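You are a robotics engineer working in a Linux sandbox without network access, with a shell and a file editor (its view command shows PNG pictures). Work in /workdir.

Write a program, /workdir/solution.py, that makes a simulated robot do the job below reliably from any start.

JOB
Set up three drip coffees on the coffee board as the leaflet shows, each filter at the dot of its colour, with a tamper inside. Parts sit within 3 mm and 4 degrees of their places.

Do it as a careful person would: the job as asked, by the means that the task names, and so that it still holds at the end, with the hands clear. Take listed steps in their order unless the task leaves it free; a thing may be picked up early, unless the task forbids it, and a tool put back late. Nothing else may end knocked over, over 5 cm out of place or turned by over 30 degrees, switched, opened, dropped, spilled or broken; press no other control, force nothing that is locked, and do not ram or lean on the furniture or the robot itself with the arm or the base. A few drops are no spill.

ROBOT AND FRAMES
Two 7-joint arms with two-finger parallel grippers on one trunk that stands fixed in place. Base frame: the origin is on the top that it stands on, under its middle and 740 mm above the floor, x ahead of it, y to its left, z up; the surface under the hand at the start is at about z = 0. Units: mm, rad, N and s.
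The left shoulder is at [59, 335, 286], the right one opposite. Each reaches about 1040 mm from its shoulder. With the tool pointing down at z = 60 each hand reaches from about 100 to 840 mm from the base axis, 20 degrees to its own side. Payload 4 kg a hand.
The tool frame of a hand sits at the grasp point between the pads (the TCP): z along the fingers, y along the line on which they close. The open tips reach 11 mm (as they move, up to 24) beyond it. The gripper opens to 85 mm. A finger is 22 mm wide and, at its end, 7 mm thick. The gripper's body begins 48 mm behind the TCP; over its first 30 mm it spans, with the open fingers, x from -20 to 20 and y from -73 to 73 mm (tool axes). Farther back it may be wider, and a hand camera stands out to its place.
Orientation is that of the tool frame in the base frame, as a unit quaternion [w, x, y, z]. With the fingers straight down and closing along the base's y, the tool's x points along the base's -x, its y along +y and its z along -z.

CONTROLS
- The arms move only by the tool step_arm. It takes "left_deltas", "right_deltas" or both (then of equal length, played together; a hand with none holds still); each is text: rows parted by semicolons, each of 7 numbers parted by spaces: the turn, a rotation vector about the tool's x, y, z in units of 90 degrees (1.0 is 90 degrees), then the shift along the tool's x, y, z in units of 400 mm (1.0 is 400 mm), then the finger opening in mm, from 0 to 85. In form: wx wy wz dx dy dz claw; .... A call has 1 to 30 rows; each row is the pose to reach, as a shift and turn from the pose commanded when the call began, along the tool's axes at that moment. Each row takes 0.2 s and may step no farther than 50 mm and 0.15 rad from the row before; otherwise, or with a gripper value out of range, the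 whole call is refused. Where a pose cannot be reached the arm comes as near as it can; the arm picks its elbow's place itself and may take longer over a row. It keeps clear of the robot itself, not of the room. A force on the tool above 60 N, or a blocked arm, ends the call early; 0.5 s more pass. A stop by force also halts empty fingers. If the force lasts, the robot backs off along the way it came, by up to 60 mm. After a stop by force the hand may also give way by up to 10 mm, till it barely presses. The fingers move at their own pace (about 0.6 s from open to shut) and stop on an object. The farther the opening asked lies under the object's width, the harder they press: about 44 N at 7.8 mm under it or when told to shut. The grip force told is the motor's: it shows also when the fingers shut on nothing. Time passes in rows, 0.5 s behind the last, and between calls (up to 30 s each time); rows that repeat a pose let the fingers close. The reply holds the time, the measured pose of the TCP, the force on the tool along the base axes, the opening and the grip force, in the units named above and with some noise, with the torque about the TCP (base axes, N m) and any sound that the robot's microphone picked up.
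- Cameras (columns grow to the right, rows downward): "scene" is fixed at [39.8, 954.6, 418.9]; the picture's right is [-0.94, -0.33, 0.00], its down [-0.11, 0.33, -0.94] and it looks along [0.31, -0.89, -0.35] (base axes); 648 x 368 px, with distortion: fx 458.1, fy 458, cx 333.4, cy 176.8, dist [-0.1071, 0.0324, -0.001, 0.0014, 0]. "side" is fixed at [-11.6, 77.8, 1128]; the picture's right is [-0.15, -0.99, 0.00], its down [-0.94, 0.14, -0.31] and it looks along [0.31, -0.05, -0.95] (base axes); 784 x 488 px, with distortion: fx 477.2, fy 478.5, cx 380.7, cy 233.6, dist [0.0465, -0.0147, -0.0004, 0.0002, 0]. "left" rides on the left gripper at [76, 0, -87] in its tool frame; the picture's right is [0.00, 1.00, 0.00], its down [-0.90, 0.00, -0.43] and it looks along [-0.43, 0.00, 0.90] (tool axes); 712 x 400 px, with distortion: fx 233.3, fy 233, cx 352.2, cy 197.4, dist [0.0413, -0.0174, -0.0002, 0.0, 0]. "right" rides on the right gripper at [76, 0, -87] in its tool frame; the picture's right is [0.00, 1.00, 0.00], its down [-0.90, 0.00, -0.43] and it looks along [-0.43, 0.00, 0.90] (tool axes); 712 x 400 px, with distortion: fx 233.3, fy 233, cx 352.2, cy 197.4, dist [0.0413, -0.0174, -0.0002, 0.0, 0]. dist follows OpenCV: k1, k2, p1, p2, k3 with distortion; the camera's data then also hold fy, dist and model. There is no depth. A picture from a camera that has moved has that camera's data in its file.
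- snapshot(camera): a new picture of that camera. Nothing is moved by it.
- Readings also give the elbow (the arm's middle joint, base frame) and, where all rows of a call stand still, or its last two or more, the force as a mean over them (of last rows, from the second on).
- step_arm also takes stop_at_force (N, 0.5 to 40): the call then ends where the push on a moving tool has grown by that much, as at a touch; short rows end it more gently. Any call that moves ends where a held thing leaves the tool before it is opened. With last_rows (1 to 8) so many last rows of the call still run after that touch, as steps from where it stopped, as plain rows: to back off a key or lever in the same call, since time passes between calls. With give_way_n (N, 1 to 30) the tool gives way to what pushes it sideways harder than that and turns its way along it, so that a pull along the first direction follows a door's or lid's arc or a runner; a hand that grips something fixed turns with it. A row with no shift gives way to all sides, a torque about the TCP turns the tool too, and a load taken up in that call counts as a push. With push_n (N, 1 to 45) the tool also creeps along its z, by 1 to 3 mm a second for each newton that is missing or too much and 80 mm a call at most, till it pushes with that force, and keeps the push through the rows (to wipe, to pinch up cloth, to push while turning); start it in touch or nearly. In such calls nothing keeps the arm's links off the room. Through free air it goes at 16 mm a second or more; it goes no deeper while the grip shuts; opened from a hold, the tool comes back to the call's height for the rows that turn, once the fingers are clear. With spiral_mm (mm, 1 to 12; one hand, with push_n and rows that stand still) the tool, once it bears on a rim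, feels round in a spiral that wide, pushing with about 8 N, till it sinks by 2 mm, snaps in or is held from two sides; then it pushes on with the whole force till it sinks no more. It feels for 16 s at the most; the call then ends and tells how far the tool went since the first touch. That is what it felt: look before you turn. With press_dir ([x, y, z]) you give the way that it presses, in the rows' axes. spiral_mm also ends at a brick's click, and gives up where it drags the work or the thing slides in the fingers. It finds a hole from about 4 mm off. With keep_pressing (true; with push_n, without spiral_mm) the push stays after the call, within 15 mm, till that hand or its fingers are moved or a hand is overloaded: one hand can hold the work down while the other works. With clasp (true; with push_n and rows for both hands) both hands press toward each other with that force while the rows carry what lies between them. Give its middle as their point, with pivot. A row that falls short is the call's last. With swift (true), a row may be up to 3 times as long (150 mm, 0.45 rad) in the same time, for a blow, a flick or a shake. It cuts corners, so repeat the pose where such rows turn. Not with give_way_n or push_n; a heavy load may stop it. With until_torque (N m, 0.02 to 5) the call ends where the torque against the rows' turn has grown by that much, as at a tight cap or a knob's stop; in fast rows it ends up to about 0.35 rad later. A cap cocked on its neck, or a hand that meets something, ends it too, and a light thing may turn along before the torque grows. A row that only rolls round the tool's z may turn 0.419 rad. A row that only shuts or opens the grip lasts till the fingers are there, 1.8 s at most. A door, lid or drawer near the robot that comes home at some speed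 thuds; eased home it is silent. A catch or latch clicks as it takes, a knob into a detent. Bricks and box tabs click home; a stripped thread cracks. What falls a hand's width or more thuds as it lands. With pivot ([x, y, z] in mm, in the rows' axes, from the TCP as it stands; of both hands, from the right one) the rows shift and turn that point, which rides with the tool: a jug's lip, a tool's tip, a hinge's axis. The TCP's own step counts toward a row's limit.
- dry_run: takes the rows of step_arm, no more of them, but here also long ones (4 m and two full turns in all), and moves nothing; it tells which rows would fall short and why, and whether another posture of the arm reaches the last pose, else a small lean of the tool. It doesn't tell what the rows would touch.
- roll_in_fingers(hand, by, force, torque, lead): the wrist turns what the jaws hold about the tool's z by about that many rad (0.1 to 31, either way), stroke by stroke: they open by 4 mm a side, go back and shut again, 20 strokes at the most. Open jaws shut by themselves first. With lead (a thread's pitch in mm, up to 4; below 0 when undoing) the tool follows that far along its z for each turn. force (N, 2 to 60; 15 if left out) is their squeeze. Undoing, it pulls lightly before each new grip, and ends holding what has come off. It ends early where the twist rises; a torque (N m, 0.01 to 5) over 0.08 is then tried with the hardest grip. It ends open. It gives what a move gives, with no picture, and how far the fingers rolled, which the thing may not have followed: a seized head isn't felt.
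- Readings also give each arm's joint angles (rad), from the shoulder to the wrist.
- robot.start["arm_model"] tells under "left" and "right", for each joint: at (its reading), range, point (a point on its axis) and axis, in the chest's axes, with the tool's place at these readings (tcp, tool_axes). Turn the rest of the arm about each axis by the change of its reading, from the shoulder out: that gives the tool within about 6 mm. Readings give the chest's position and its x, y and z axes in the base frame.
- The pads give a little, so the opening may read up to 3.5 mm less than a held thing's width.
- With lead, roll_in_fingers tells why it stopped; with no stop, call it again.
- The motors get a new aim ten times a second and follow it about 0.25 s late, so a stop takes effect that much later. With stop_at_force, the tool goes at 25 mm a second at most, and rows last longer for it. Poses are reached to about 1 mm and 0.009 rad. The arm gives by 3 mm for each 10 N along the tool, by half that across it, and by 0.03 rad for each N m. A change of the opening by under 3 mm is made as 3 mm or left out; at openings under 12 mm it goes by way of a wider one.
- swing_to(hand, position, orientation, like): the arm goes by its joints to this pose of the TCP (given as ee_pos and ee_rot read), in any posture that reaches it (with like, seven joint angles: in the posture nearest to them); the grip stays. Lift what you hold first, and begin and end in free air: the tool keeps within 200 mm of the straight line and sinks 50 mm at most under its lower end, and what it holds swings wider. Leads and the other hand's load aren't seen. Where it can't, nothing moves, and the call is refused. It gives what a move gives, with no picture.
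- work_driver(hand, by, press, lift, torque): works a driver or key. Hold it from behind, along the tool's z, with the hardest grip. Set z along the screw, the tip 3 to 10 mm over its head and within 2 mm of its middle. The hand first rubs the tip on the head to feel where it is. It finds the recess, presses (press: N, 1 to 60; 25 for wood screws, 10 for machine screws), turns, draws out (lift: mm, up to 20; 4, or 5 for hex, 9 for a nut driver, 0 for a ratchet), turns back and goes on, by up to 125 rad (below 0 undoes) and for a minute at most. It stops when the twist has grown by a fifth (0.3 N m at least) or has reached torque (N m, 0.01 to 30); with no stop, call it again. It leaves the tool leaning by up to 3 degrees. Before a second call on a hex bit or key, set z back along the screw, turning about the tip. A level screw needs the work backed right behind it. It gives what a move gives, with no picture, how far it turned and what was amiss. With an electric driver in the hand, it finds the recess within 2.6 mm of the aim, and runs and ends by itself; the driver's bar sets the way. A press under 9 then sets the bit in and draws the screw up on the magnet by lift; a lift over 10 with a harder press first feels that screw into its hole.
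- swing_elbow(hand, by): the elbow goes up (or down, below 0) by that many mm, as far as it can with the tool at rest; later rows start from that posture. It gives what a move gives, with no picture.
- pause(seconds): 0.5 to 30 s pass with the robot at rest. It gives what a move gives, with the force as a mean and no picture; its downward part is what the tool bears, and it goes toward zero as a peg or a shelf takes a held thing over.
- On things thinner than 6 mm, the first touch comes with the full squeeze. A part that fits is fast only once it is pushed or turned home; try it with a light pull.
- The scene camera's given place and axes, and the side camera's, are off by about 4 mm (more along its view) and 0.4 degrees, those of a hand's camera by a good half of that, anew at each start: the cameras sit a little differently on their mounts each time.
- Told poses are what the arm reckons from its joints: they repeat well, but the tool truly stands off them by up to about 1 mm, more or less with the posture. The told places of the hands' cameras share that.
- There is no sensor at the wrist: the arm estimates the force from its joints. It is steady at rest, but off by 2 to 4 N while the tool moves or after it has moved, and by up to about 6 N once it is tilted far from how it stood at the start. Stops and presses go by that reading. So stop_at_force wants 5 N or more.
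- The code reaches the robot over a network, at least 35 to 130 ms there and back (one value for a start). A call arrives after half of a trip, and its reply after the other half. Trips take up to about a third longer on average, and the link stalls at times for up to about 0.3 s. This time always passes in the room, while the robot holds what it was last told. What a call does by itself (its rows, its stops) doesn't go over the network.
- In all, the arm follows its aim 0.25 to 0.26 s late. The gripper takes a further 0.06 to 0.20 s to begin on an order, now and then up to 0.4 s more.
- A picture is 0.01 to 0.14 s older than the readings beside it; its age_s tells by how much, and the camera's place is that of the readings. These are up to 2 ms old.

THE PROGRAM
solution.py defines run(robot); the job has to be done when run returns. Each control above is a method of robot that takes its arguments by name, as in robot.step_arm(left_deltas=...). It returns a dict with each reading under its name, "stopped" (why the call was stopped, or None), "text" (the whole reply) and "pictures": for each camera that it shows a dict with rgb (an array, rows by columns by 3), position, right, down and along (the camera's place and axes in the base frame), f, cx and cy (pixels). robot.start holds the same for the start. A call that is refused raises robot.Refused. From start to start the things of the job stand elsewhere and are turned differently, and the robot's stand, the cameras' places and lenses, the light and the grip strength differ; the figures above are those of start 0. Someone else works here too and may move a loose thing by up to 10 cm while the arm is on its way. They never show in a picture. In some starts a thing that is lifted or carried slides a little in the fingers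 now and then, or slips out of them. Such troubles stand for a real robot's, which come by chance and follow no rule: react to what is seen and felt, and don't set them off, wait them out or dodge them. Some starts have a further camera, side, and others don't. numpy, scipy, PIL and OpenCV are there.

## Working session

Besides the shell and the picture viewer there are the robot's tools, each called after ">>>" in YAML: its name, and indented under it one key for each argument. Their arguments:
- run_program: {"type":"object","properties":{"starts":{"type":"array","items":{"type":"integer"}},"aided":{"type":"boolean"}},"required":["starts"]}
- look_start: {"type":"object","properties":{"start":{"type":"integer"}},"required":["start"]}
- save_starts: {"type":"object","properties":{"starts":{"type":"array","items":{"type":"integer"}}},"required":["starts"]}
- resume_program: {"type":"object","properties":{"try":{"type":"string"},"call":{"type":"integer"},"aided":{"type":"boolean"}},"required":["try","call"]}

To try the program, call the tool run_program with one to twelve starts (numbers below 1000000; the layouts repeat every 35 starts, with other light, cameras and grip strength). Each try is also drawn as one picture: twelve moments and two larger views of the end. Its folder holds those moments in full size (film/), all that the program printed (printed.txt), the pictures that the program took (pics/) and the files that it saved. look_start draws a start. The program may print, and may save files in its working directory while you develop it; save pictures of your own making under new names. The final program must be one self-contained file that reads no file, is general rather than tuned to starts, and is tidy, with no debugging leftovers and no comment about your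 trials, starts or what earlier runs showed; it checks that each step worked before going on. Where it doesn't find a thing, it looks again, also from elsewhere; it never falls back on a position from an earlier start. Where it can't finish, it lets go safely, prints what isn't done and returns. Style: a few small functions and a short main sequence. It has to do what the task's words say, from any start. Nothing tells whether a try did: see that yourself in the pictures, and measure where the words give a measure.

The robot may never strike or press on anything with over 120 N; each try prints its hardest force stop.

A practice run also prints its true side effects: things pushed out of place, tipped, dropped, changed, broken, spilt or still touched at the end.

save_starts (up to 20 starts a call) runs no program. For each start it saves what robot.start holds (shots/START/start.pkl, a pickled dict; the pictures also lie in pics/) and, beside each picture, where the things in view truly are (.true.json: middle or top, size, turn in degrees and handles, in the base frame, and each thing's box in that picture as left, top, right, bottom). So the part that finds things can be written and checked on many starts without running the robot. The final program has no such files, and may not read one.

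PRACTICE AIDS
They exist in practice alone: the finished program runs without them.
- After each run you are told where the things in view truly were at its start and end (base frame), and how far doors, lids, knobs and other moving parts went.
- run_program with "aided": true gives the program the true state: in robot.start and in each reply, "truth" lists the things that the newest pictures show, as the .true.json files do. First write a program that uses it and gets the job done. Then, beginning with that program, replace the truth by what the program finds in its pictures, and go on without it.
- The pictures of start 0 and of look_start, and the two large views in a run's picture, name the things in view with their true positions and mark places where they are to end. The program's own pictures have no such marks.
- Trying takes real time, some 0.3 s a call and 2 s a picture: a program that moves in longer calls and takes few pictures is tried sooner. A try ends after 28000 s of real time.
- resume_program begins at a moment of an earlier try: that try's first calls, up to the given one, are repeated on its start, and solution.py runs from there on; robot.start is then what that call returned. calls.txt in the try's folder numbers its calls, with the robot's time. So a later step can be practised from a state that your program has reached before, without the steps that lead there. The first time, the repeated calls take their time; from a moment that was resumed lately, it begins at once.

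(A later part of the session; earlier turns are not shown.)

>>> run_program:
  starts: [35,36,37,38,39,40,41,42,43,48,49,50]
  aided: true

```text
start 35: the program ran to its end; ended at 593 s after 391 calls; force stops 0; side effects: none; picture: runs/027_start35/film.png
truly, at the start (base frame, mm): small coffee glass middle [206.0, 243.0, 41.0], turned -156.0 degrees; red drip plate middle [378.0, 434.0, 8.0], turned 30.0 degrees; red filter cup middle [486.0, -100.0, 30.0], turned 115.0 degrees; coffee tamper middle [300.0, -306.0, 18.0], turned 35.0 degrees; red filter lid middle [365.0, -145.0, 14.0], turned -10.0 degrees; small coffee glass middle [459.0, 195.0, 41.0], turned 144.0 degrees; blue drip plate middle [501.0, 484.0, 8.0], turned -78.0 degrees; blue filter cup middle [255.0, -156.0, 30.0], turned 155.0 degrees; coffee tamper middle [396.0, -307.0, 18.0], turned -157.0 degrees; blue filter lid middle [647.0, -153.0, 14.0], turned -169.0 degrees; small coffee glass middle [488.0, 80.0, 41.0], turned -146.0 degrees; gold drip plate middle [207.0, 380.0, 8.0], turned 68.0 degrees; gold filter cup middle [95.0, -70.0, 30.0], turned 4.0 degrees; coffee tamper middle [482.0, -403.0, 18.0], turned -96.0 degrees; gold filter lid middle [253.0, -453.0, 14.0], turned 7.0 degrees; leaflet middle [656.0, 134.0, 133.0], turned -91.0 degrees
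truly, at the end (base frame, mm): small coffee glass middle [344.0, -7.0, 57.0], turned -165.0 degrees; red drip plate middle [344.0, 208.0, 100.0], turned 20.0 degrees; red filter cup middle [344.0, 208.0, 126.0], turned 149.0 degrees; coffee tamper middle [345.0, 208.0, 136.0], turned 47.0 degrees; red filter lid middle [344.0, 209.0, 164.0], turned 36.0 degrees; small coffee glass middle [345.0, 207.0, 57.0], turned 109.0 degrees; blue drip plate middle [345.0, 102.0, 100.0], turned -91.0 degrees; blue filter cup middle [344.0, 101.0, 126.0], turned -175.0 degrees; coffee tamper middle [344.0, 101.0, 136.0], turned -101.0 degrees; blue filter lid middle [345.0, 100.0, 164.0], turned -99.0 degrees; small coffee glass middle [345.0, 100.0, 57.0], turned -110.0 degrees; gold drip plate middle [344.0, -9.0, 100.0], turned -45.0 degrees; gold filter cup middle [345.0, -7.0, 126.0], turned 105.0 degrees; coffee tamper middle [344.0, -8.0, 136.0], turned -36.0 degrees; gold filter lid middle [344.0, -7.0, 164.0], turned 88.0 degrees
 
  below red cup score 1.00 err [-0.2 0.9 0.0] tilt 0 off [-0.1 -0.5]
  NO DOTS
  held  [0.1 0.3 -0.3] lean -0.1 score 0.97 err [0.4 0.9 -0.5] tilt 1 tool tilt 0.01
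  over red lid [-0.1 -0.7 11.2]
  seated red lid [0.1 0.1 0.0]
  check red lid score 0.91 err [-0.7 0.2 0.0] tilt 0 off [-0.2 0.1]
  cup off [-0.2  0.1  0. ]
t530.7 plan blue lid [646 -153 0] ('right', '[611.85 -0.29 39.47 1.05 0.00 0.00]', 23) 1.81
  far blue lid score 0.84 err [-1.4 -0.5 0.0] tilt 0
  near blue lid score 0.91 err [-0.9 -0.1 0.0] tilt 0
  grip blue lid score 1.00 err [-0.9 -0.1 0.0] tilt 1 w 14.8 in tool [0.3 -0.1 39.2]
  held  [0.4 0.6 -0.0] lean -0.2 score 1.00 err [-1.2 0.6 -0.2] tilt 0 tool tilt 0.00
  below blue cup score 1.00 err [-0.5 0.6 0.0] tilt 0 off [-0.1 0.5]
  held  [0.0 0.2 -0.2] lean 0.2 score 0.98 err [-0.5 0.5 -0.7] tilt 0 tool tilt 0.00
  over blue lid [-0.0 -0.2 10.1]
  seated blue lid [0.1 -0.5 -0.1]
  check blue lid score 0.73 err [-1.4 0.3 0.0] tilt 0 off [0.2 -0.4]
  cup off [ 0.2 -0.4  0. ]
t556.0 plan gold lid [252 -452 0] ('right', '[230.40 0.57 40.80 0.52 0.21 0.00]', 23) 1.1
  far gold lid score 0.84 err [-1.6 0.5 0.0] tilt 0
  near gold lid score 0.91 err [-1.5 0.2 0.0] tilt 0
  grip gold lid score 1.00 err [-1.6 -0.9 0.0] tilt 0 w 14.8 in tool [-5.1 -0.9 40.8]
  held  [0.1 1.3 -0.2] lean -0.3 score 1.00 err [-1.3 0.4 -0.3] tilt 0 tool tilt 0.21
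  dots 0 rms  [0.0 0.0] [0.00] 
  below gold cup score 1.00 err [-1.2 1.0 0.0] tilt 0 off [0.3 0.9]
  NO DOTS
  held  [0.2 0.3 0.4] lean -0.2 score 1.00 err [-1.3 0.8 0.3] tilt 1 tool tilt 0.21
  over gold lid [-0.5 0.3 11.1]
  seated gold lid [-0.3 -0.6 0.2]
  check gold lid score 0.89 err [-0.8 0.1 0.0] tilt 0 off [-0.1 0.2]
  cup off [-0.1  0.2  0. ]
All three coffees are set up.
robot time 592.7 wall 1281 cpu 63




























































































































































































































































































































































































































































































































































































































































































































.

start 36: the program ran to its end; ended at 652 s after 422 calls; force stops 0; side effects: none; picture: runs/027_start36/film.png
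truly, at the start (base frame, mm): small coffee glass middle [460.0, 402.0, 41.0], turned -88.0 degrees; red drip plate middle [391.0, 524.0, 8.0], turned 124.0 degrees; red filter cup middle [593.0, -249.0, 30.0], turned -4.0 degrees; coffee tamper middle [249.0, -270.0, 18.0], turned 153.0 degrees; red filter lid middle [156.0, 87.0, 14.0], turned -75.0 degrees; small coffee glass middle [132.0, 220.0, 41.0], turned -55.0 degrees; blue drip plate middle [475.0, 290.0, 8.0], turned 46.0 degrees; blue filter cup middle [455.0, 51.0, 30.0], turned -50.0 degrees; coffee tamper middle [408.0, -100.0, 18.0], turned -21.0 degrees; blue filter lid middle [533.0, -72.0, 14.0], turned -173.0 degrees; small coffee glass middle [509.0, 510.0, 41.0], turned -136.0 degrees; gold drip plate middle [231.0, 551.0, 8.0], turned -177.0 degrees; gold filter cup middle [299.0, -358.0, 30.0], turned -152.0 degrees; coffee tamper middle [445.0, -215.0, 18.0], turned 0.0 degrees; gold filter lid middle [304.0, -135.0, 14.0], turned 73.0 degrees; coffee board middle [338.0, 200.0, 12.0], turned -90.0 degrees
truly, at the end (base frame, mm): small coffee glass middle [345.0, 308.0, 57.0], turned -103.0 degrees; red drip plate middle [346.0, 308.0, 100.0], turned 104.0 degrees; red filter cup middle [344.0, 308.0, 126.0], turned 53.0 degrees; coffee tamper middle [345.0, 92.0, 136.0], turned -168.0 degrees; red filter lid middle [344.0, 309.0, 164.0], turned -146.0 degrees; small coffee glass middle [346.0, 200.0, 57.0], turned -91.0 degrees; blue drip plate middle [344.0, 201.0, 100.0], turned 42.0 degrees; blue filter cup middle [344.0, 199.0, 126.0], turned -17.0 degrees; coffee tamper middle [346.0, 308.0, 136.0], turned 25.0 degrees; blue filter lid middle [344.0, 199.0, 164.0], turned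 -139.0 degrees; small coffee glass middle [345.0, 92.0, 57.0], turned -153.0 degrees; gold drip plate middle [343.0, 93.0, 100.0], turned 136.0 degrees; gold filter cup middle [345.0, 91.0, 126.0], turned -75.0 degrees; coffee tamper middle [343.0, 199.0, 136.0], turned 45.0 degrees; gold filter lid middle [345.0, 92.0, 164.0], turned 90.0 degrees
elow red cup score 1.00 err [0.3 0.2 0.0] tilt 0 off [0.5 -0.7]
  NO DOTS
  held  [-0.0 -0.1 -0.0] lean 0.0 score 0.96 err [0.2 -0.0 -0.1] tilt 0 tool tilt 0.01
  over red lid [0.2 0.1 11.3]
  seated red lid [0.1 0.1 -0.3]
  check red lid score 0.95 err [-0.0 -0.0 0.0] tilt 0 off [-0.5 0.8]
  cup off [-0.5  0.8  0. ]
t588.6 plan blue lid [533 -74 0] ('right', '[538.11 -0.50 39.47 0.52 0.00 0.00]', 23) 1.1
  far blue lid score 0.84 err [0.0 -1.9 0.0] tilt 0
  near blue lid score 0.92 err [-0.7 -1.6 0.0] tilt 0
  grip blue lid score 1.00 err [-0.5 -1.3 0.0] tilt 0 w 14.8 in tool [-0.7 -1.0 39.2]
  held  [0.1 0.1 -1.0] lean -0.2 score 1.00 err [-0.0 -1.4 -0.6] tilt 1 tool tilt 0.00
  dots 1 rms 0.0 [0.4 -1.8] [0.01] 
  below blue cup score 1.00 err [0.2 -0.9 0.0] tilt 0 off [-0.0 -0.1]
  held  [-0.1 0.2 -0.3] lean -0.1 score 0.97 err [-0.6 -1.0 -1.3] tilt 1 tool tilt 0.01
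  over blue lid [0.2 0.4 10.7]
  seated blue lid [0.2 -0.0 0.0]
  check blue lid score 0.76 err [0.2 -0.6 0.0] tilt 0 off [-0.5 -0.2]
  cup off [-0.5 -0.2  0. ]
t620.1 plan gold lid [304 -134 0] ('right', '[312.36 -0.68 39.47 0.52 0.00 0.00]', 23) 0.64
  far gold lid score 0.84 err [-0.7 -1.3 0.0] tilt 0
  near gold lid score 0.92 err [-0.5 -1.2 0.0] tilt 0
  grip gold lid score 1.00 err [-0.6 -0.9 0.0] tilt 0 w 14.8 in tool [0.6 -0.4 38.9]
  held  [-0.0 -0.1 -0.3] lean -0.1 score 0.99 err [-0.2 -0.8 -0.6] tilt 0 tool tilt -0.00
  below gold cup score 0.98 err [-0.1 -1.2 0.0] tilt 0 off [0.6 -0.5]
  held  [-0.1 -0.6 -0.4] lean -0.0 score 1.00 err [-0.7 -1.3 -0.4] tilt 0 tool tilt 0.00
  over gold lid [-0.2 -0.6 10.9]
  seated gold lid [0.0 0.7 -0.5]
  check gold lid score 0.92 err [0.0 -1.2 0.0] tilt 0 off [0.3 0.3]
  cup off [0.3 0.3 0. ]
All three coffees are set up.
robot time 651.8 wall 1469 cpu 63




























































































































































































































































































































































































































































































































































































































































































































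.

start 37: the program ran to its end; ended at 760 s after 486 calls; force stops 0; side effects: none; picture: runs/027_start37/film.png
truly, at the start (base frame, mm): small coffee glass middle [140.0, 185.0, 41.0], turned -12.0 degrees; red drip plate middle [331.0, 330.0, 8.0], turned -7.0 degrees; red filter cup middle [493.0, -59.0, 30.0], turned -63.0 degrees; coffee tamper middle [167.0, -414.0, 18.0], turned -158.0 degrees; red filter lid middle [317.0, -241.0, 14.0], turned 160.0 degrees; small coffee glass middle [449.0, 300.0, 41.0], turned 66.0 degrees; blue drip plate middle [446.0, 417.0, 8.0], turned 105.0 degrees; blue filter cup middle [316.0, -413.0, 30.0], turned -75.0 degrees; coffee tamper middle [456.0, -554.0, 18.0], turned -73.0 degrees; blue filter lid middle [574.0, -352.0, 14.0], turned 152.0 degrees; small coffee glass middle [468.0, 134.0, 41.0], turned -99.0 degrees; gold drip plate middle [174.0, 348.0, 8.0], turned -19.0 degrees; gold filter cup middle [226.0, -14.0, 30.0], turned -169.0 degrees; coffee tamper middle [403.0, -437.0, 18.0], turned -98.0 degrees; gold filter lid middle [130.0, -92.0, 14.0], turned -70.0 degrees; coffee board middle [338.0, 0.0, 12.0], turned -90.0 degrees
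truly, at the end (base frame, mm): small coffee glass middle [345.0, 0.0, 57.0], turned -28.0 degrees; red drip plate middle [345.0, 108.0, 100.0], turned -60.0 degrees; red filter cup middle [345.0, 107.0, 126.0], turned -38.0 degrees; coffee tamper middle [345.0, 0.0, 136.0], turned 130.0 degrees; red filter lid middle [346.0, 107.0, 164.0], turned -131.0 degrees; small coffee glass middle [345.0, -107.0, 57.0], turned -2.0 degrees; blue drip plate middle [344.0, 0.0, 100.0], turned 35.0 degrees; blue filter cup middle [345.0, 0.0, 126.0], turned 77.0 degrees; coffee tamper middle [345.0, -109.0, 136.0], turned -6.0 degrees; blue filter lid middle [345.0, 0.0, 164.0], turned -156.0 degrees; small coffee glass middle [345.0, 107.0, 57.0], turned -111.0 degrees; gold drip plate middle [344.0, -108.0, 100.0], turned -143.0 degrees; gold filter cup middle [344.0, -110.0, 126.0], turned -131.0 degrees; coffee tamper middle [345.0, 108.0, 136.0], turned -24.0 degrees; gold filter lid middle [345.0, -110.0, 164.0], turned -87.0 degrees
 [0.00] 
  below red cup score 1.00 err [0.1 0.5 0.0] tilt 0 off [1.5 0.0]
  NO DOTS
  held  [0.1 0.1 0.0] lean -0.0 score 1.00 err [0.0 0.0 0.5] tilt 0 tool tilt 0.00
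  over red lid [0.1 -0.1 10.8]
  seated red lid [0.5 -0.0 0.2]
  check red lid score 0.93 err [-0.7 0.5 0.0] tilt 0 off [1.3 -0.7]
  cup off [ 1.3 -0.7  0. ]
t689.8 plan blue lid [573 -352 0] ('right', '[513.49 0.04 39.47 0.52 0.00 0.00]', 23) 1.05
  far blue lid score 0.84 err [-0.3 -0.2 0.0] tilt 0
  near blue lid score 0.91 err [-0.5 -0.1 0.0] tilt 0
  grip blue lid score 1.00 err [-0.4 0.2 0.0] tilt 0 w 14.7 in tool [-0.1 0.2 39.6]
  held  [0.6 0.2 0.2] lean -0.2 score 1.00 err [-0.0 0.3 -0.2] tilt 0 tool tilt 0.00
  below blue cup score 1.00 err [0.4 -0.1 0.0] tilt 0 off [0.9 0.2]
  held  [-0.1 0.1 -0.5] lean -0.1 score 1.00 err [-0.2 0.4 -0.1] tilt 1 tool tilt 0.01
  over blue lid [-0.2 -0.5 10.1]
  seated blue lid [-0.1 0.1 -0.0]
  check blue lid score 0.91 err [-0.3 -0.1 -0.0] tilt 0 off [0.5 -0.0]
  cup off [ 0.5 -0.   0. ]
t714.1 plan gold lid [131 -93 0] ('left', '[428.52 -1.40 39.47 1.31 0.00 0.00]', 23) 1.0
  far gold lid score 0.84 err [0.7 -0.9 0.0] tilt 0
  near gold lid score 0.91 err [0.4 -1.0 0.0] tilt 0
  grip gold lid score 1.00 err [0.6 -1.1 0.0] tilt 1 w 14.7 in tool [-0.7 -0.8 39.9]
  held  [0.0 0.3 0.2] lean -0.3 score 1.00 err [-0.1 0.1 -0.4] tilt 0 tool tilt 0.00
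  dots 0 rms  [0.0 0.0] [0.00] 
  below gold cup score 1.00 err [1.0 0.1 0.0] tilt 0 off [0.3 -2.3]
  NO DOTS
  held  [0.2 -0.2 0.0] lean -0.2 score 0.98 err [0.2 -0.1 0.3] tilt 0 tool tilt 0.00
  over gold lid [0.2 0.1 11.0]
  seated gold lid [0.2 -0.8 0.3]
  check gold lid score 0.82 err [-0.3 -0.4 0.0] tilt 0 off [-0.2 -1.5]
  cup off [-0.2 -1.5  0. ]
All three coffees are set up.
robot time 759.7 wall 1520 cpu 73




























































































































































































































































































































































































































































































































































































































































































































.

start 38: the program ran to its end; ended at 593 s after 389 calls; force stops 0; side effects: none; picture: runs/027_start38/film.png
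truly, at the start (base frame, mm): small coffee glass middle [370.0, 311.0, 41.0], turned -109.0 degrees; red drip plate middle [186.0, 348.0, 8.0], turned -133.0 degrees; red filter cup middle [423.0, -519.0, 30.0], turned 140.0 degrees; coffee tamper middle [271.0, -369.0, 18.0], turned -114.0 degrees; red filter lid middle [594.0, -412.0, 14.0], turned -122.0 degrees; small coffee glass middle [466.0, 447.0, 41.0], turned -81.0 degrees; blue drip plate middle [514.0, 318.0, 8.0], turned -65.0 degrees; blue filter cup middle [156.0, 10.0, 30.0], turned 128.0 degrees; coffee tamper middle [443.0, -416.0, 18.0], turned -41.0 degrees; blue filter lid middle [308.0, -278.0, 14.0], turned 107.0 degrees; small coffee glass middle [153.0, 179.0, 41.0], turned -15.0 degrees; gold drip plate middle [468.0, 149.0, 8.0], turned -141.0 degrees; gold filter cup middle [217.0, -258.0, 30.0], turned 163.0 degrees; coffee tamper middle [521.0, -256.0, 18.0], turned -92.0 degrees; gold filter lid middle [247.0, -465.0, 14.0], turned -162.0 degrees; leaflet middle [654.0, 19.0, 133.0], turned -88.0 degrees
truly, at the end (base frame, mm): small coffee glass middle [343.0, 0.0, 57.0], turned -169.0 degrees; red drip plate middle [344.0, 109.0, 100.0], turned 135.0 degrees; red filter cup middle [344.0, 109.0, 126.0], turned -135.0 degrees; coffee tamper middle [345.0, 1.0, 136.0], turned -55.0 degrees; red filter lid middle [344.0, 109.0, 164.0], turned -55.0 degrees; small coffee glass middle [343.0, -108.0, 57.0], turned -168.0 degrees; blue drip plate middle [345.0, 0.0, 100.0], turned -140.0 degrees; blue filter cup middle [345.0, 1.0, 126.0], turned 122.0 degrees; coffee tamper middle [345.0, -108.0, 136.0], turned 10.0 degrees; blue filter lid middle [345.0, 1.0, 164.0], turned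 145.0 degrees; small coffee glass middle [345.0, 108.0, 57.0], turned -38.0 degrees; gold drip plate middle [345.0, -107.0, 100.0], turned 22.0 degrees; gold filter cup middle [344.0, -108.0, 126.0], turned 166.0 degrees; coffee tamper middle [345.0, 109.0, 136.0], turned -44.0 degrees; gold filter lid middle [345.0, -107.0, 164.0], turned -88.0 degrees
 0 off [0.3 0.5]
  NO DOTS
  held  [0.0 0.1 -0.2] lean -0.1 score 0.96 err [0.1 0.6 -1.2] tilt 0 tool tilt -0.00
  over red lid [0.2 0.2 11.1]
  seated red lid [-0.0 -0.1 -1.0]
  check red lid score 0.92 err [-1.2 -0.4 0.0] tilt 0 off [-0.6 -0.5]
  cup off [-0.6 -0.5  0. ]
t537.2 plan blue lid [307 -279 0] ('right', '[255.52 -0.20 40.80 0.52 0.21 0.00]', 23) 1.15
  far blue lid score 0.84 err [-0.3 -0.2 0.0] tilt 0
  near blue lid score 0.91 err [-1.0 -0.2 0.0] tilt 0
  grip blue lid score 1.00 err [-0.7 0.1 0.0] tilt 0 w 14.8 in tool [-4.8 -0.6 40.4]
  held  [0.3 0.0 -0.8] lean -0.4 score 1.00 err [-1.3 -0.1 -0.6] tilt 0 tool tilt 0.21
  dots 0 rms  [0.0 0.0] [0.00] 
  below blue cup score 1.00 err [-0.5 -0.2 0.0] tilt 0 off [-0.2 -0.4]
  NO DOTS
  held  [-0.1 0.2 -0.4] lean 0.0 score 1.00 err [-1.2 0.1 -0.8] tilt 0 tool tilt 0.22
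  over blue lid [0.1 0.3 10.7]
  seated blue lid [-0.0 0.5 -1.0]
  check blue lid score 0.75 err [-1.1 0.2 -0.0] tilt 0 off [0.3 0.4]
  cup off [0.3 0.4 0. ]
t561.5 plan gold lid [247 -464 0] ('right', '[233.76 0.63 40.80 0.52 0.21 0.00]', 23) 1.11
  far gold lid score 0.84 err [1.0 -0.2 0.0] tilt 0
  near gold lid score 0.91 err [0.4 -0.3 0.0] tilt 0
  grip gold lid score 0.99 err [-0.4 -0.0 0.0] tilt 0 w 14.8 in tool [-3.9 -0.6 40.9]
  held SLID [-0.2 0.2 -1.9] lean -0.1 score 1.00 err [-0.4 0.4 -1.4] tilt 0 tool tilt 0.21
  dots 0 rms  [0.0 0.0] [0.00] 
  below gold cup score 1.00 err [-0.8 -0.0 0.0] tilt 0 off [-0.7 -0.9]
  NO DOTS
  held  [-0.1 -0.1 0.6] lean -0.1 score 1.00 err [-1.3 0.4 -1.2] tilt 0 tool tilt 0.21
  over gold lid [-0.2 -0.3 10.3]
  seated gold lid [0.4 0.4 -0.4]
  check gold lid score 0.88 err [-0.6 -0.5 0.0] tilt 0 off [0.4 0.5]
  cup off [0.4 0.5 0. ]
All three coffees are set up.
robot time 593.1 wall 1345 cpu 61




























































































































































































































































































































































































































































































































































































































































































































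.

start 39: the program ran to its end; ended at 629 s after 405 calls; force stops 0; side effects: none; picture: runs/027_start39/film.png
truly, at the start (base frame, mm): small coffee glass middle [422.0, 17.0, 41.0], turned 5.0 degrees; red drip plate middle [354.0, 216.0, 8.0], turned 169.0 degrees; red filter cup middle [311.0, -495.0, 30.0], turned 78.0 degrees; coffee tamper middle [166.0, -232.0, 18.0], turned -7.0 degrees; red filter lid middle [108.0, -83.0, 14.0], turned -93.0 degrees; small coffee glass middle [92.0, 118.0, 41.0], turned -53.0 degrees; blue drip plate middle [581.0, 221.0, 8.0], turned -96.0 degrees; blue filter cup middle [424.0, -222.0, 30.0], turned 19.0 degrees; coffee tamper middle [227.0, -322.0, 18.0], turned 73.0 degrees; blue filter lid middle [347.0, -308.0, 14.0], turned -172.0 degrees; small coffee glass middle [424.0, 108.0, 41.0], turned -42.0 degrees; gold drip plate middle [387.0, 393.0, 8.0], turned -71.0 degrees; gold filter cup middle [411.0, -104.0, 30.0], turned -115.0 degrees; coffee tamper middle [427.0, -370.0, 18.0], turned 73.0 degrees; gold filter lid middle [163.0, -531.0, 14.0], turned -111.0 degrees; leaflet middle [592.0, -77.0, 133.0], turned -89.0 degrees
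truly, at the end (base frame, mm): small coffee glass middle [295.0, 58.0, 57.0], turned -78.0 degrees; red drip plate middle [295.0, 59.0, 100.0], turned 141.0 degrees; red filter cup middle [295.0, 59.0, 126.0], turned 170.0 degrees; coffee tamper middle [295.0, 59.0, 136.0], turned 158.0 degrees; red filter lid middle [294.0, 59.0, 164.0], turned -103.0 degrees; small coffee glass middle [295.0, -158.0, 57.0], turned -163.0 degrees; blue drip plate middle [295.0, -51.0, 100.0], turned -173.0 degrees; blue filter cup middle [295.0, -50.0, 126.0], turned 67.0 degrees; coffee tamper middle [295.0, -51.0, 136.0], turned 105.0 degrees; blue filter lid middle [295.0, -50.0, 164.0], turned -126.0 degrees; small coffee glass middle [295.0, -50.0, 57.0], turned -84.0 degrees; gold drip plate middle [294.0, -157.0, 100.0], turned -159.0 degrees; gold filter cup middle [295.0, -158.0, 126.0], turned -172.0 degrees; coffee tamper middle [296.0, -158.0, 136.0], turned 115.0 degrees; gold filter lid middle [295.0, -157.0, 164.0], turned -11.0 degrees
.7 -1.0] tilt 0 tool tilt -0.00
  below red cup score 1.00 err [0.5 -0.0 0.0] tilt 0 off [0.8 0.7]
  held  [-0.1 -0.1 -0.3] lean 0.4 score 0.99 err [0.6 -0.2 -1.0] tilt 0 tool tilt 0.00
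  over red lid [-0.3 0.4 10.9]
  seated red lid [0.1 0.3 -0.3]
  check red lid score 0.88 err [0.8 -0.5 -0.0] tilt 0 off [0.1 0.5]
  cup off [0.1 0.5 0. ]
t564.4 plan blue lid [347 -309 0] ('right', '[287.68 -0.07 39.47 0.52 0.00 0.00]', 23) 0.59
  far blue lid score 0.84 err [-0.4 -0.9 0.0] tilt 0
  near blue lid score 0.91 err [0.2 -0.1 0.0] tilt 0
  grip blue lid score 1.00 err [-0.1 -0.1 0.0] tilt 0 w 14.8 in tool [0.7 0.5 39.6]
  held  [0.6 0.7 0.5] lean -0.4 score 1.00 err [0.0 0.5 0.8] tilt 1 tool tilt -0.00
  below blue cup score 1.00 err [0.3 0.5 0.0] tilt 0 off [0.3 0.3]
  held  [0.2 -0.3 -0.3] lean -0.2 score 1.00 err [-0.0 0.4 -0.2] tilt 0 tool tilt 0.00
  over blue lid [0.1 0.1 10.8]
  seated blue lid [0.8 -0.2 0.2]
  check blue lid score 0.95 err [0.4 0.2 0.0] tilt 0 off [1.0 0.0]
  cup off [1. 0. 0.]
t595.5 plan gold lid [163 -532 0] ('right', '[229.85 1.11 40.80 0.52 0.21 0.00]', 23) 1.1
  far gold lid score 0.84 err [0.4 -1.0 0.0] tilt 0
  near gold lid score 0.91 err [0.2 -0.8 0.0] tilt 0
  grip gold lid score 1.00 err [-0.2 -0.2 0.0] tilt 1 w 14.8 in tool [-4.3 -0.5 40.8]
  held  [0.1 0.8 -0.1] lean -0.2 score 1.00 err [-0.4 0.3 -0.3] tilt 1 tool tilt 0.21
  dots 0 rms  [0.0 0.0] [0.00] 
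  below gold cup score 1.00 err [0.7 0.3 0.0] tilt 0 off [0.2 -0.7]
  NO DOTS
  held  [-0.1 -0.0 0.1] lean -0.1 score 1.00 err [0.2 0.3 0.5] tilt 1 tool tilt 0.22
  over gold lid [-0.1 -0.2 11.1]
  seated gold lid [-0.1 0.3 -0.0]
  check gold lid score 0.94 err [0.4 0.2 -0.0] tilt 0 off [1.0 1.1]
  cup off [1.  1.1 0. ]
All three coffees are set up.
robot time 628.5 wall 1308 cpu 61




























































































































































































































































































































































































































































































































































































































































































































.

start 40: the program ran to its end; ended at 580 s after 386 calls; force stops 0; side effects: none; picture: runs/027_start40/film.png
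truly, at the start (base frame, mm): small coffee glass middle [203.0, 185.0, 41.0], turned 54.0 degrees; red drip plate middle [225.0, 349.0, 8.0], turned 140.0 degrees; red filter cup middle [459.0, -153.0, 30.0], turned -137.0 degrees; coffee tamper middle [171.0, -409.0, 18.0], turned -139.0 degrees; red filter lid middle [615.0, -363.0, 14.0], turned 68.0 degrees; small coffee glass middle [476.0, 117.0, 41.0], turned 169.0 degrees; blue drip plate middle [544.0, 488.0, 8.0], turned 89.0 degrees; blue filter cup middle [257.0, -147.0, 30.0], turned -139.0 degrees; coffee tamper middle [348.0, -141.0, 18.0], turned -48.0 degrees; blue filter lid middle [59.0, -160.0, 14.0], turned 101.0 degrees; small coffee glass middle [369.0, 326.0, 41.0], turned -106.0 degrees; gold drip plate middle [222.0, 542.0, 8.0], turned 154.0 degrees; gold filter cup middle [454.0, -39.0, 30.0], turned -5.0 degrees; coffee tamper middle [530.0, -273.0, 18.0], turned 139.0 degrees; gold filter lid middle [334.0, -328.0, 14.0], turned 18.0 degrees; leaflet middle [654.0, 110.0, 133.0], turned -93.0 degrees
truly, at the end (base frame, mm): small coffee glass middle [345.0, -8.0, 57.0], turned 36.0 degrees; red drip plate middle [344.0, 208.0, 100.0], turned 126.0 degrees; red filter cup middle [345.0, 208.0, 126.0], turned -69.0 degrees; coffee tamper middle [346.0, -9.0, 136.0], turned 147.0 degrees; red filter lid middle [345.0, 208.0, 164.0], turned 133.0 degrees; small coffee glass middle [344.0, 100.0, 57.0], turned -157.0 degrees; blue drip plate middle [345.0, 100.0, 100.0], turned 92.0 degrees; blue filter cup middle [345.0, 100.0, 126.0], turned -111.0 degrees; coffee tamper middle [344.0, 208.0, 136.0], turned -35.0 degrees; blue filter lid middle [344.0, 100.0, 164.0], turned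 151.0 degrees; small coffee glass middle [344.0, 209.0, 57.0], turned -129.0 degrees; gold drip plate middle [346.0, -9.0, 100.0], turned 37.0 degrees; gold filter cup middle [345.0, -8.0, 126.0], turned 8.0 degrees; coffee tamper middle [344.0, 100.0, 136.0], turned -172.0 degrees; gold filter lid middle [345.0, -8.0, 164.0], turned 67.0 degrees
.00] 
  below red cup score 1.00 err [-0.1 -0.1 0.0] tilt 0 off [0.6 0.3]
  NO DOTS
  held  [0.1 -0.1 0.0] lean -0.1 score 0.97 err [-0.2 0.2 -0.5] tilt 0 tool tilt 0.01
  over red lid [-0.5 -0.7 10.6]
  seated red lid [0.3 -0.0 -0.5]
  check red lid score 0.86 err [-0.2 0.3 -0.0] tilt 0 off [0.4 -0.0]
  cup off [ 0.4 -0.   0. ]
t505.3 plan blue lid [59 -159 0] ('left', '[489.06 -1.57 39.47 0.52 0.00 0.00]', 23) 1.01
  far blue lid score 0.84 err [-0.5 -0.8 0.0] tilt 0
  near blue lid score 0.92 err [1.1 -0.1 0.0] tilt 0
  grip blue lid score 1.00 err [1.7 0.0 0.0] tilt 1 w 14.8 in tool [0.2 0.1 40.1]
  held  [0.1 -0.1 -0.3] lean -0.2 score 1.00 err [1.6 -0.3 -0.1] tilt 1 tool tilt 0.00
  below blue cup score 1.00 err [1.0 -0.7 0.0] tilt 0 off [0.7 0.7]
  held  [-0.1 -0.2 -0.3] lean -0.1 score 1.00 err [1.6 -0.3 -1.0] tilt 1 tool tilt 0.00
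  over blue lid [0.2 0.0 11.0]
  seated blue lid [-0.1 -0.6 -0.4]
  check blue lid score 0.75 err [1.2 -0.6 0.0] tilt 0 off [-0.1 -0.1]
  cup off [-0.1 -0.1  0. ]
t543.7 plan gold lid [335 -328 0] ('right', '[274.56 -0.01 39.47 0.52 0.00 0.00]', 23) 0.57
  far gold lid score 0.84 err [-0.2 0.2 0.0] tilt 0
  near gold lid score 0.92 err [-0.9 0.0 0.0] tilt 0
  grip gold lid score 1.00 err [-0.3 -0.2 0.0] tilt 1 w 14.8 in tool [0.1 -0.2 39.5]
  held  [0.0 0.3 -0.1] lean -0.1 score 1.00 err [0.2 0.1 0.2] tilt 1 tool tilt -0.00
  dots 2 rms 0.09 [-1.3 0.9] [0.58] 
  below gold cup score 1.00 err [-0.0 -0.1 0.0] tilt 0 off [0.2 -0.5]
  held  [0.1 -0.1 -0.0] lean -0.2 score 0.97 err [-0.4 -0.1 0.5] tilt 1 tool tilt 0.00
  over gold lid [-0.5 -0.1 11.3]
  seated gold lid [-0.1 0.2 0.1]
  check gold lid score 0.94 err [-0.0 0.7 0.0] tilt 0 off [1.1 0.4]
  cup off [1.1 0.4 0. ]
All three coffees are set up.
robot time 580.0 wall 1250 cpu 58




























































































































































































































































































































































































































































































































































































































































































































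.

start 41: the program ran to its end; ended at 581 s after 385 calls; force stops 0; side effects: none; picture: runs/027_start41/film.png
truly, at the start (base frame, mm): small coffee glass middle [161.0, 228.0, 41.0], turned 28.0 degrees; red drip plate middle [340.0, 514.0, 8.0], turned -128.0 degrees; red filter cup middle [413.0, -427.0, 30.0], turned 112.0 degrees; coffee tamper middle [189.0, -413.0, 18.0], turned 21.0 degrees; red filter lid middle [53.0, -163.0, 14.0], turned 47.0 degrees; small coffee glass middle [172.0, 350.0, 41.0], turned -19.0 degrees; blue drip plate middle [487.0, 431.0, 8.0], turned 119.0 degrees; blue filter cup middle [169.0, 40.0, 30.0], turned -37.0 degrees; coffee tamper middle [267.0, -272.0, 18.0], turned -114.0 degrees; blue filter lid middle [384.0, -119.0, 14.0], turned 7.0 degrees; small coffee glass middle [444.0, 290.0, 41.0], turned 177.0 degrees; gold drip plate middle [348.0, 337.0, 8.0], turned -107.0 degrees; gold filter cup middle [206.0, -83.0, 30.0], turned -95.0 degrees; coffee tamper middle [671.0, -189.0, 18.0], turned -127.0 degrees; gold filter lid middle [444.0, -268.0, 14.0], turned 15.0 degrees; leaflet middle [626.0, 112.0, 133.0], turned -84.0 degrees
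truly, at the end (base frame, mm): small coffee glass middle [345.0, 101.0, 57.0], turned 50.0 degrees; red drip plate middle [345.0, 209.0, 100.0], turned -155.0 degrees; red filter cup middle [344.0, 208.0, 126.0], turned -170.0 degrees; coffee tamper middle [345.0, -8.0, 136.0], turned -69.0 degrees; red filter lid middle [344.0, 209.0, 164.0], turned 115.0 degrees; small coffee glass middle [345.0, -8.0, 57.0], turned -153.0 degrees; blue drip plate middle [344.0, 100.0, 100.0], turned 111.0 degrees; blue filter cup middle [345.0, 100.0, 126.0], turned -22.0 degrees; coffee tamper middle [345.0, 208.0, 136.0], turned -114.0 degrees; blue filter lid middle [345.0, 100.0, 164.0], turned 61.0 degrees; small coffee glass middle [344.0, 208.0, 57.0], turned 159.0 degrees; gold drip plate middle [344.0, -9.0, 100.0], turned 173.0 degrees; gold filter cup middle [345.0, -8.0, 126.0], turned -90.0 degrees; coffee tamper middle [344.0, 101.0, 136.0], turned -97.0 degrees; gold filter lid middle [345.0, -8.0, 164.0], turned 54.0 degrees
0.3 score 1.00 err [-0.4 0.3 -0.6] tilt 1 tool tilt 0.00
  below red cup score 1.00 err [0.0 0.3 0.0] tilt 0 off [0.3 0.3]
  held  [-0.0 -0.1 -0.3] lean -0.1 score 1.00 err [0.1 -0.1 -0.3] tilt 1 tool tilt 0.00
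  over red lid [-0.8 0.5 10.9]
  seated red lid [0.4 -0.1 -0.2]
  check red lid score 0.95 err [-0.4 -0.3 -0.0] tilt 0 off [-0.1 0.7]
  cup off [-0.1  0.7  0. ]
t520.2 plan blue lid [384 -120 0] ('right', '[386.15 -0.57 39.47 1.05 0.00 0.00]', 23) 1.17
  far blue lid score 0.84 err [0.4 -0.7 0.0] tilt 0
  near blue lid score 0.92 err [0.2 -0.5 0.0] tilt 0
  grip blue lid score 1.00 err [0.4 -0.3 0.0] tilt 0 w 15.0 in tool [-0.4 0.1 39.8]
  held  [0.1 -0.4 -1.0] lean -0.2 score 1.00 err [0.8 -0.0 -0.6] tilt 0 tool tilt -0.00
  below blue cup score 1.00 err [-0.3 -0.8 0.0] tilt 0 off [0.0 -0.4]
  held  [-0.0 -0.2 -0.2] lean -0.1 score 0.98 err [0.4 -0.3 -0.7] tilt 0 tool tilt -0.00
  over blue lid [-0.7 -0.2 11.0]
  seated blue lid [-0.0 0.9 0.1]
  check blue lid score 0.77 err [-0.1 0.1 -0.0] tilt 0 off [0.2 0.6]
  cup off [0.2 0.6 0. ]
t551.1 plan gold lid [445 -269 0] ('right', '[389.86 -0.16 39.47 0.52 0.00 0.00]', 23) 0.79
  far gold lid score 0.84 err [0.8 0.3 0.0] tilt 0
  near gold lid score 0.92 err [0.7 0.5 0.0] tilt 0
  grip gold lid score 1.00 err [0.5 0.2 0.0] tilt 0 w 15.0 in tool [0.2 -0.3 39.4]
  held  [0.0 -0.4 -0.4] lean -0.0 score 0.93 err [0.7 -0.4 0.1] tilt 0 tool tilt 0.00
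  below gold cup score 0.97 err [0.2 -0.2 0.0] tilt 0 off [0.1 0.3]
  held  [-0.0 0.2 -0.2] lean -0.0 score 1.00 err [0.3 -0.2 -0.8] tilt 0 tool tilt 0.00
  over gold lid [0.2 0.4 11.0]
  seated gold lid [0.3 0.2 -0.0]
  check gold lid score 0.87 err [0.1 -0.1 0.0] tilt 0 off [0.1 0.6]
  cup off [0.1 0.6 0. ]
All three coffees are set up.
robot time 580.7 wall 1254 cpu 59




























































































































































































































































































































































































































































































































































































































































































































.

start 42: the program ran to its end; ended at 585 s after 376 calls; force stops 0; side effects: none; picture: runs/027_start42/film.png
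truly, at the start (base frame, mm): small coffee glass middle [198.0, 83.0, 41.0], turned 102.0 degrees; red drip plate middle [497.0, 235.0, 8.0], turned 176.0 degrees; red filter cup middle [462.0, -204.0, 30.0], turned -122.0 degrees; coffee tamper middle [252.0, -520.0, 18.0], turned 68.0 degrees; red filter lid middle [284.0, -334.0, 14.0], turned -11.0 degrees; small coffee glass middle [272.0, 269.0, 41.0], turned 166.0 degrees; blue drip plate middle [428.0, 422.0, 8.0], turned 159.0 degrees; blue filter cup middle [111.0, -113.0, 30.0], turned 46.0 degrees; coffee tamper middle [344.0, -532.0, 18.0], turned 141.0 degrees; blue filter lid middle [500.0, -537.0, 14.0], turned -130.0 degrees; small coffee glass middle [458.0, 120.0, 41.0], turned -17.0 degrees; gold drip plate middle [289.0, 416.0, 8.0], turned 43.0 degrees; gold filter cup middle [333.0, -234.0, 30.0], turned -109.0 degrees; coffee tamper middle [628.0, -334.0, 18.0], turned -155.0 degrees; gold filter lid middle [407.0, -334.0, 14.0], turned 133.0 degrees; leaflet middle [632.0, -50.0, 133.0], turned -89.0 degrees
truly, at the end (base frame, mm): small coffee glass middle [344.0, -1.0, 57.0], turned 99.0 degrees; red drip plate middle [344.0, 107.0, 100.0], turned 150.0 degrees; red filter cup middle [345.0, 108.0, 126.0], turned -84.0 degrees; coffee tamper middle [345.0, 1.0, 136.0], turned 163.0 degrees; red filter lid middle [344.0, 108.0, 164.0], turned 47.0 degrees; small coffee glass middle [344.0, -108.0, 57.0], turned 111.0 degrees; blue drip plate middle [344.0, 0.0, 100.0], turned 80.0 degrees; blue filter cup middle [344.0, 0.0, 126.0], turned 35.0 degrees; coffee tamper middle [344.0, -107.0, 136.0], turned -146.0 degrees; blue filter lid middle [344.0, 0.0, 164.0], turned -56.0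 degrees; small coffee glass middle [344.0, 107.0, 57.0], turned -27.0 degrees; gold drip plate middle [344.0, -107.0, 100.0], turned -49.0 degrees; gold filter cup middle [345.0, -107.0, 126.0], turned -91.0 degrees; coffee tamper middle [344.0, 109.0, 136.0], turned -82.0 degrees; gold filter lid middle [344.0, -107.0, 164.0], turned 172.0 degrees
 tool tilt 0.21
  dots 0 rms  [0.0 0.0] [0.00] 
  below red cup score 1.00 err [0.3 0.5 0.0] tilt 0 off [1.3 -0.3]
  NO DOTS
  held  [0.1 0.5 -0.3] lean -0.1 score 0.97 err [0.2 0.8 -1.0] tilt 0 tool tilt 0.21
  over red lid [1.0 0.0 11.1]
  seated red lid [-0.3 -0.1 0.5]
  check red lid score 0.86 err [-0.5 0.4 0.0] tilt 0 off [-0.3 -0.3]
  cup off [-0.3 -0.3  0. ]
t525.6 plan blue lid [498 -537 0] ('right', '[484.55 0.44 39.47 0.52 0.00 0.00]', 23) 0.99
  far blue lid score 0.84 err [-1.3 -0.0 0.0] tilt 0
  near blue lid score 0.92 err [-0.7 -0.2 0.0] tilt 0
  grip blue lid score 1.00 err [-0.6 -0.3 0.0] tilt 1 w 14.8 in tool [-0.8 -0.2 39.0]
  held  [0.6 0.5 -0.7] lean -0.3 score 1.00 err [-0.1 0.3 -0.0] tilt 1 tool tilt 0.00
  below blue cup score 1.00 err [-0.2 0.8 0.0] tilt 0 off [0.1 -0.2]
  held  [0.0 0.3 -0.4] lean 0.0 score 0.99 err [0.4 0.4 -1.0] tilt 1 tool tilt 0.01
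  over blue lid [-0.3 0.1 10.9]
  seated blue lid [0.3 -0.3 0.5]
  check blue lid score 0.65 err [-0.4 0.3 0.0] tilt 0 off [-0.1 -0.4]
  cup off [-0.1 -0.4  0. ]
t553.4 plan gold lid [407 -333 0] ('right', '[346.38 0.01 39.47 0.52 0.00 0.00]', 23) 0.71
  far gold lid score 0.84 err [-1.4 0.3 0.0] tilt 0
  near gold lid score 0.92 err [-0.6 0.5 0.0] tilt 0
  grip gold lid score 0.98 err [-0.9 0.2 0.0] tilt 0 w 14.8 in tool [0.5 0.2 39.4]
  held  [0.7 0.2 -0.4] lean -0.2 score 0.95 err [-0.6 0.8 -0.7] tilt 0 tool tilt 0.00
  below gold cup score 1.00 err [0.0 1.2 0.0] tilt 0 off [1.3 0.6]
  held  [0.2 0.1 0.1] lean -0.2 score 1.00 err [-0.0 0.8 -0.7] tilt 0 tool tilt 0.00
  over gold lid [-0.1 -0.3 11.6]
  seated gold lid [0.3 0.5 0.1]
  check gold lid score 0.85 err [-0.6 -0.0 -0.0] tilt 0 off [-0.1 0.5]
  cup off [-0.1  0.5  0. ]
All three coffees are set up.
robot time 584.9 wall 1256 cpu 59




























































































































































































































































































































































































































































































































































































































































































































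.

start 43: the program ran to its end; ended at 689 s after 446 calls; force stops 0; side effects: none; picture: runs/027_start43/film.png
truly, at the start (base frame, mm): small coffee glass middle [106.0, 70.0, 41.0], turned 155.0 degrees; red drip plate middle [478.0, 338.0, 8.0], turned -168.0 degrees; red filter cup middle [172.0, -240.0, 30.0], turned -173.0 degrees; coffee tamper middle [153.0, -597.0, 18.0], turned 55.0 degrees; red filter lid middle [206.0, -430.0, 14.0], turned -18.0 degrees; small coffee glass middle [422.0, 191.0, 41.0], turned -28.0 degrees; blue drip plate middle [321.0, 345.0, 8.0], turned 171.0 degrees; blue filter cup middle [306.0, -365.0, 30.0], turned -62.0 degrees; coffee tamper middle [344.0, -542.0, 18.0], turned 162.0 degrees; blue filter lid middle [488.0, -471.0, 14.0], turned -88.0 degrees; small coffee glass middle [479.0, -166.0, 41.0], turned 48.0 degrees; gold drip plate middle [156.0, 221.0, 8.0], turned -94.0 degrees; gold filter cup middle [196.0, -127.0, 30.0], turned 20.0 degrees; coffee tamper middle [663.0, -494.0, 18.0], turned -25.0 degrees; gold filter lid middle [386.0, -650.0, 14.0], turned -139.0 degrees; coffee board middle [338.0, -100.0, 12.0], turned -90.0 degrees
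truly, at the end (base frame, mm): small coffee glass middle [345.0, -208.0, 57.0], turned 38.0 degrees; red drip plate middle [345.0, 9.0, 100.0], turned 127.0 degrees; red filter cup middle [345.0, 8.0, 126.0], turned -157.0 degrees; coffee tamper middle [345.0, -208.0, 136.0], turned 140.0 degrees; red filter lid middle [345.0, 8.0, 164.0], turned 156.0 degrees; small coffee glass middle [345.0, 8.0, 57.0], turned -55.0 degrees; blue drip plate middle [343.0, -101.0, 100.0], turned 95.0 degrees; blue filter cup middle [345.0, -100.0, 126.0], turned -61.0 degrees; coffee tamper middle [345.0, 9.0, 136.0], turned -108.0 degrees; blue filter lid middle [344.0, -100.0, 164.0], turned -31.0 degrees; small coffee glass middle [345.0, -100.0, 57.0], turned 5.0 degrees; gold drip plate middle [344.0, -207.0, 100.0], turned 147.0 degrees; gold filter cup middle [346.0, -208.0, 126.0], turned -38.0 degrees; gold filter lid middle [345.0, -208.0, 164.0], turned -66.0 degrees
ow red cup score 0.94 err [0.7 -0.2 0.0] tilt 0 off [-0.7 0.2]
  NO DOTS
  held  [0.1 -0.2 -0.3] lean -0.1 score 0.88 err [1.0 -0.5 -0.3] tilt 1 tool tilt -0.42
  over red lid [0.3 -0.1 11.0]
  seated red lid [0.5 -0.4 0.1]
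  check red lid score 0.92 err [0.6 -0.2 0.0] tilt 0 off [0.2 -0.7]
  cup off [ 0.2 -0.7  0. ]
t623.7 plan blue lid [489 -472 0] ('right', '[452.32 0.32 39.47 0.52 0.00 0.00]', 23) 0.92
  far blue lid score 0.84 err [0.7 1.0 0.0] tilt 0
  near blue lid score 0.92 err [0.8 0.2 0.0] tilt 0
  grip blue lid score 1.00 err [1.0 0.5 0.0] tilt 1 w 14.7 in tool [0.3 0.5 40.0]
  held  [0.3 -0.5 -0.6] lean -0.2 score 1.00 err [1.1 -0.1 -0.4] tilt 0 tool tilt 0.00
  below blue cup score 0.99 err [1.0 0.3 0.0] tilt 0 off [0.6 -0.0]
  held  [0.2 -0.2 0.0] lean -0.2 score 1.00 err [0.7 -0.4 -1.1] tilt 0 tool tilt 0.00
  over blue lid [0.7 -0.0 10.9]
  seated blue lid [0.3 -0.1 -0.6]
  check blue lid score 0.69 err [1.3 0.2 0.0] tilt 0 off [-0.1 -0.1]
  cup off [-0.1 -0.1  0. ]
t647.4 plan gold lid [387 -651 0] ('right', '[458.14 0.78 39.47 0.52 0.00 0.00]', 23) 0.93
  far gold lid score 0.83 err [-0.1 1.1 0.0] tilt 0
  near gold lid score 0.92 err [0.1 1.0 0.0] tilt 0
  grip gold lid score 1.00 err [0.9 0.7 0.0] tilt 0 w 14.7 in tool [0.3 0.8 39.7]
  held  [0.5 -0.7 -0.3] lean -0.2 score 1.00 err [1.1 0.1 -0.7] tilt 0 tool tilt 0.00
  below gold cup score 1.00 err [0.8 0.4 0.0] tilt 0 off [1.5 0.2]
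  held  [0.1 0.3 -0.3] lean -0.0 score 1.00 err [0.8 0.7 -0.5] tilt 0 tool tilt 0.01
  over gold lid [0.2 0.2 10.9]
  seated gold lid [0.5 -0.3 -0.5]
  t671.0 DRIFT right [-0.64 0.37 -1.33 1.99 0.40 1.09 2.16]
  check gold lid score 0.89 err [1.3 -0.4 0.0] tilt 0 off [0.5 -0.7]
  cup off [ 0.5 -0.7  0. ]
All three coffees are set up.
robot time 688.8 wall 1561 cpu 66




























































































































































































































































































































































































































































































































































































































































































































.

start 48: the program ran to its end; ended at 578 s after 381 calls; force stops 0; side effects: none; picture: runs/027_start48/film.png
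truly, at the start (base frame, mm): small coffee glass middle [400.0, 118.0, 41.0], turned 83.0 degrees; red drip plate middle [211.0, 389.0, 8.0], turned 108.0 degrees; red filter cup middle [427.0, -49.0, 30.0], turned -56.0 degrees; coffee tamper middle [279.0, -416.0, 18.0], turned 26.0 degrees; red filter lid middle [96.0, -13.0, 14.0], turned 85.0 degrees; small coffee glass middle [284.0, 502.0, 41.0], turned 96.0 degrees; blue drip plate middle [469.0, 451.0, 8.0], turned -42.0 degrees; blue filter cup middle [126.0, -226.0, 30.0], turned -110.0 degrees; coffee tamper middle [347.0, -276.0, 18.0], turned -15.0 degrees; blue filter lid middle [289.0, -151.0, 14.0], turned -155.0 degrees; small coffee glass middle [341.0, 385.0, 41.0], turned -95.0 degrees; gold drip plate middle [85.0, 560.0, 8.0], turned 55.0 degrees; gold filter cup middle [462.0, -160.0, 30.0], turned -51.0 degrees; coffee tamper middle [643.0, -155.0, 18.0], turned 98.0 degrees; gold filter lid middle [138.0, 99.0, 14.0], turned -49.0 degrees; leaflet middle [584.0, 159.0, 133.0], turned -88.0 degrees
truly, at the end (base frame, mm): small coffee glass middle [295.0, 150.0, 57.0], turned 122.0 degrees; red drip plate middle [294.0, 258.0, 100.0], turned -79.0 degrees; red filter cup middle [294.0, 258.0, 126.0], turned 5.0 degrees; coffee tamper middle [293.0, 43.0, 136.0], turned 106.0 degrees; red filter lid middle [295.0, 258.0, 164.0], turned 106.0 degrees; small coffee glass middle [295.0, 43.0, 57.0], turned -7.0 degrees; blue drip plate middle [294.0, 150.0, 100.0], turned -66.0 degrees; blue filter cup middle [294.0, 150.0, 126.0], turned -5.0 degrees; coffee tamper middle [294.0, 257.0, 136.0], turned 29.0 degrees; blue filter lid middle [294.0, 150.0, 164.0], turned -129.0 degrees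; small coffee glass middle [294.0, 259.0, 57.0], turned -123.0 degrees; gold drip plate middle [295.0, 43.0, 100.0], turned -94.0 degrees; gold filter cup middle [294.0, 42.0, 126.0], turned -1.0 degrees; coffee tamper middle [293.0, 150.0, 136.0], turned 159.0 degrees; gold filter lid middle [294.0, 42.0, 164.0], turned -26.0 degrees
 red cup score 1.00 err [-0.5 0.1 0.0] tilt 0 off [0.4 1.4]
  NO DOTS
  held  [-0.0 -0.2 -0.1] lean 0.0 score 1.00 err [-0.1 0.2 0.9] tilt 0 tool tilt 0.42
  over red lid [-0.5 -0.4 11.6]
  seated red lid [1.0 0.3 0.2]
  check red lid score 0.96 err [0.0 0.1 0.0] tilt 0 off [1.1 -0.4]
  cup off [ 1.1 -0.4  0. ]
t517.6 plan blue lid [289 -152 0] ('right', '[289.94 -0.66 39.47 0.52 0.00 0.00]', 23) 0.6
  far blue lid score 0.84 err [-1.2 -1.3 0.0] tilt 0
  near blue lid score 0.91 err [-0.3 -1.1 0.0] tilt 0
  grip blue lid score 1.00 err [-0.2 -0.4 0.0] tilt 0 w 14.9 in tool [0.2 -0.4 39.5]
  held  [-0.2 -0.0 -0.6] lean -0.1 score 1.00 err [-0.8 -0.7 -0.7] tilt 0 tool tilt 0.00
  dots 1 rms 0.0 [-0.5 -1.5] [0.03] 
  below blue cup score 1.00 err [-1.2 -0.2 0.0] tilt 0 off [-0.8 0.2]
  held  [-0.1 0.1 0.3] lean -0.1 score 1.00 err [-0.5 -0.4 -0.5] tilt 0 tool tilt 0.00
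  over blue lid [-0.6 -0.3 11.3]
  seated blue lid [0.5 -0.2 -0.1]
  check blue lid score 0.77 err [0.0 -1.3 0.0] tilt 0 off [0.5 -0.1]
  cup off [ 0.5 -0.1  0. ]
t548.4 plan gold lid [138 100 0] ('right', '[437.02 -1.39 39.47 1.31 0.00 0.00]', 23) 1.01
  far gold lid score 0.84 err [-0.8 -1.2 0.0] tilt 0
  near gold lid score 0.91 err [-0.0 -1.1 0.0] tilt 0
  grip gold lid score 1.00 err [0.1 -0.7 0.0] tilt 1 w 14.9 in tool [-0.9 -0.9 39.5]
  held  [-0.2 0.1 -0.5] lean -0.1 score 1.00 err [-0.8 -1.2 -0.1] tilt 1 tool tilt 0.00
  below gold cup score 1.00 err [-0.7 -0.6 0.0] tilt 0 off [0.2 1.5]
  held  [-0.0 0.1 0.3] lean -0.2 score 1.00 err [-0.6 -0.7 0.3] tilt 1 tool tilt 0.01
  over gold lid [-0.1 -0.2 11.0]
  seated gold lid [0.2 -0.2 -0.1]
  check gold lid score 0.92 err [-0.4 -1.4 -0.0] tilt 0 off [-0.0 -0.3]
  cup off [-0.  -0.3  0. ]
All three coffees are set up.
robot time 577.5 wall 1213 cpu 59




























































































































































































































































































































































































































































































































































































































































































































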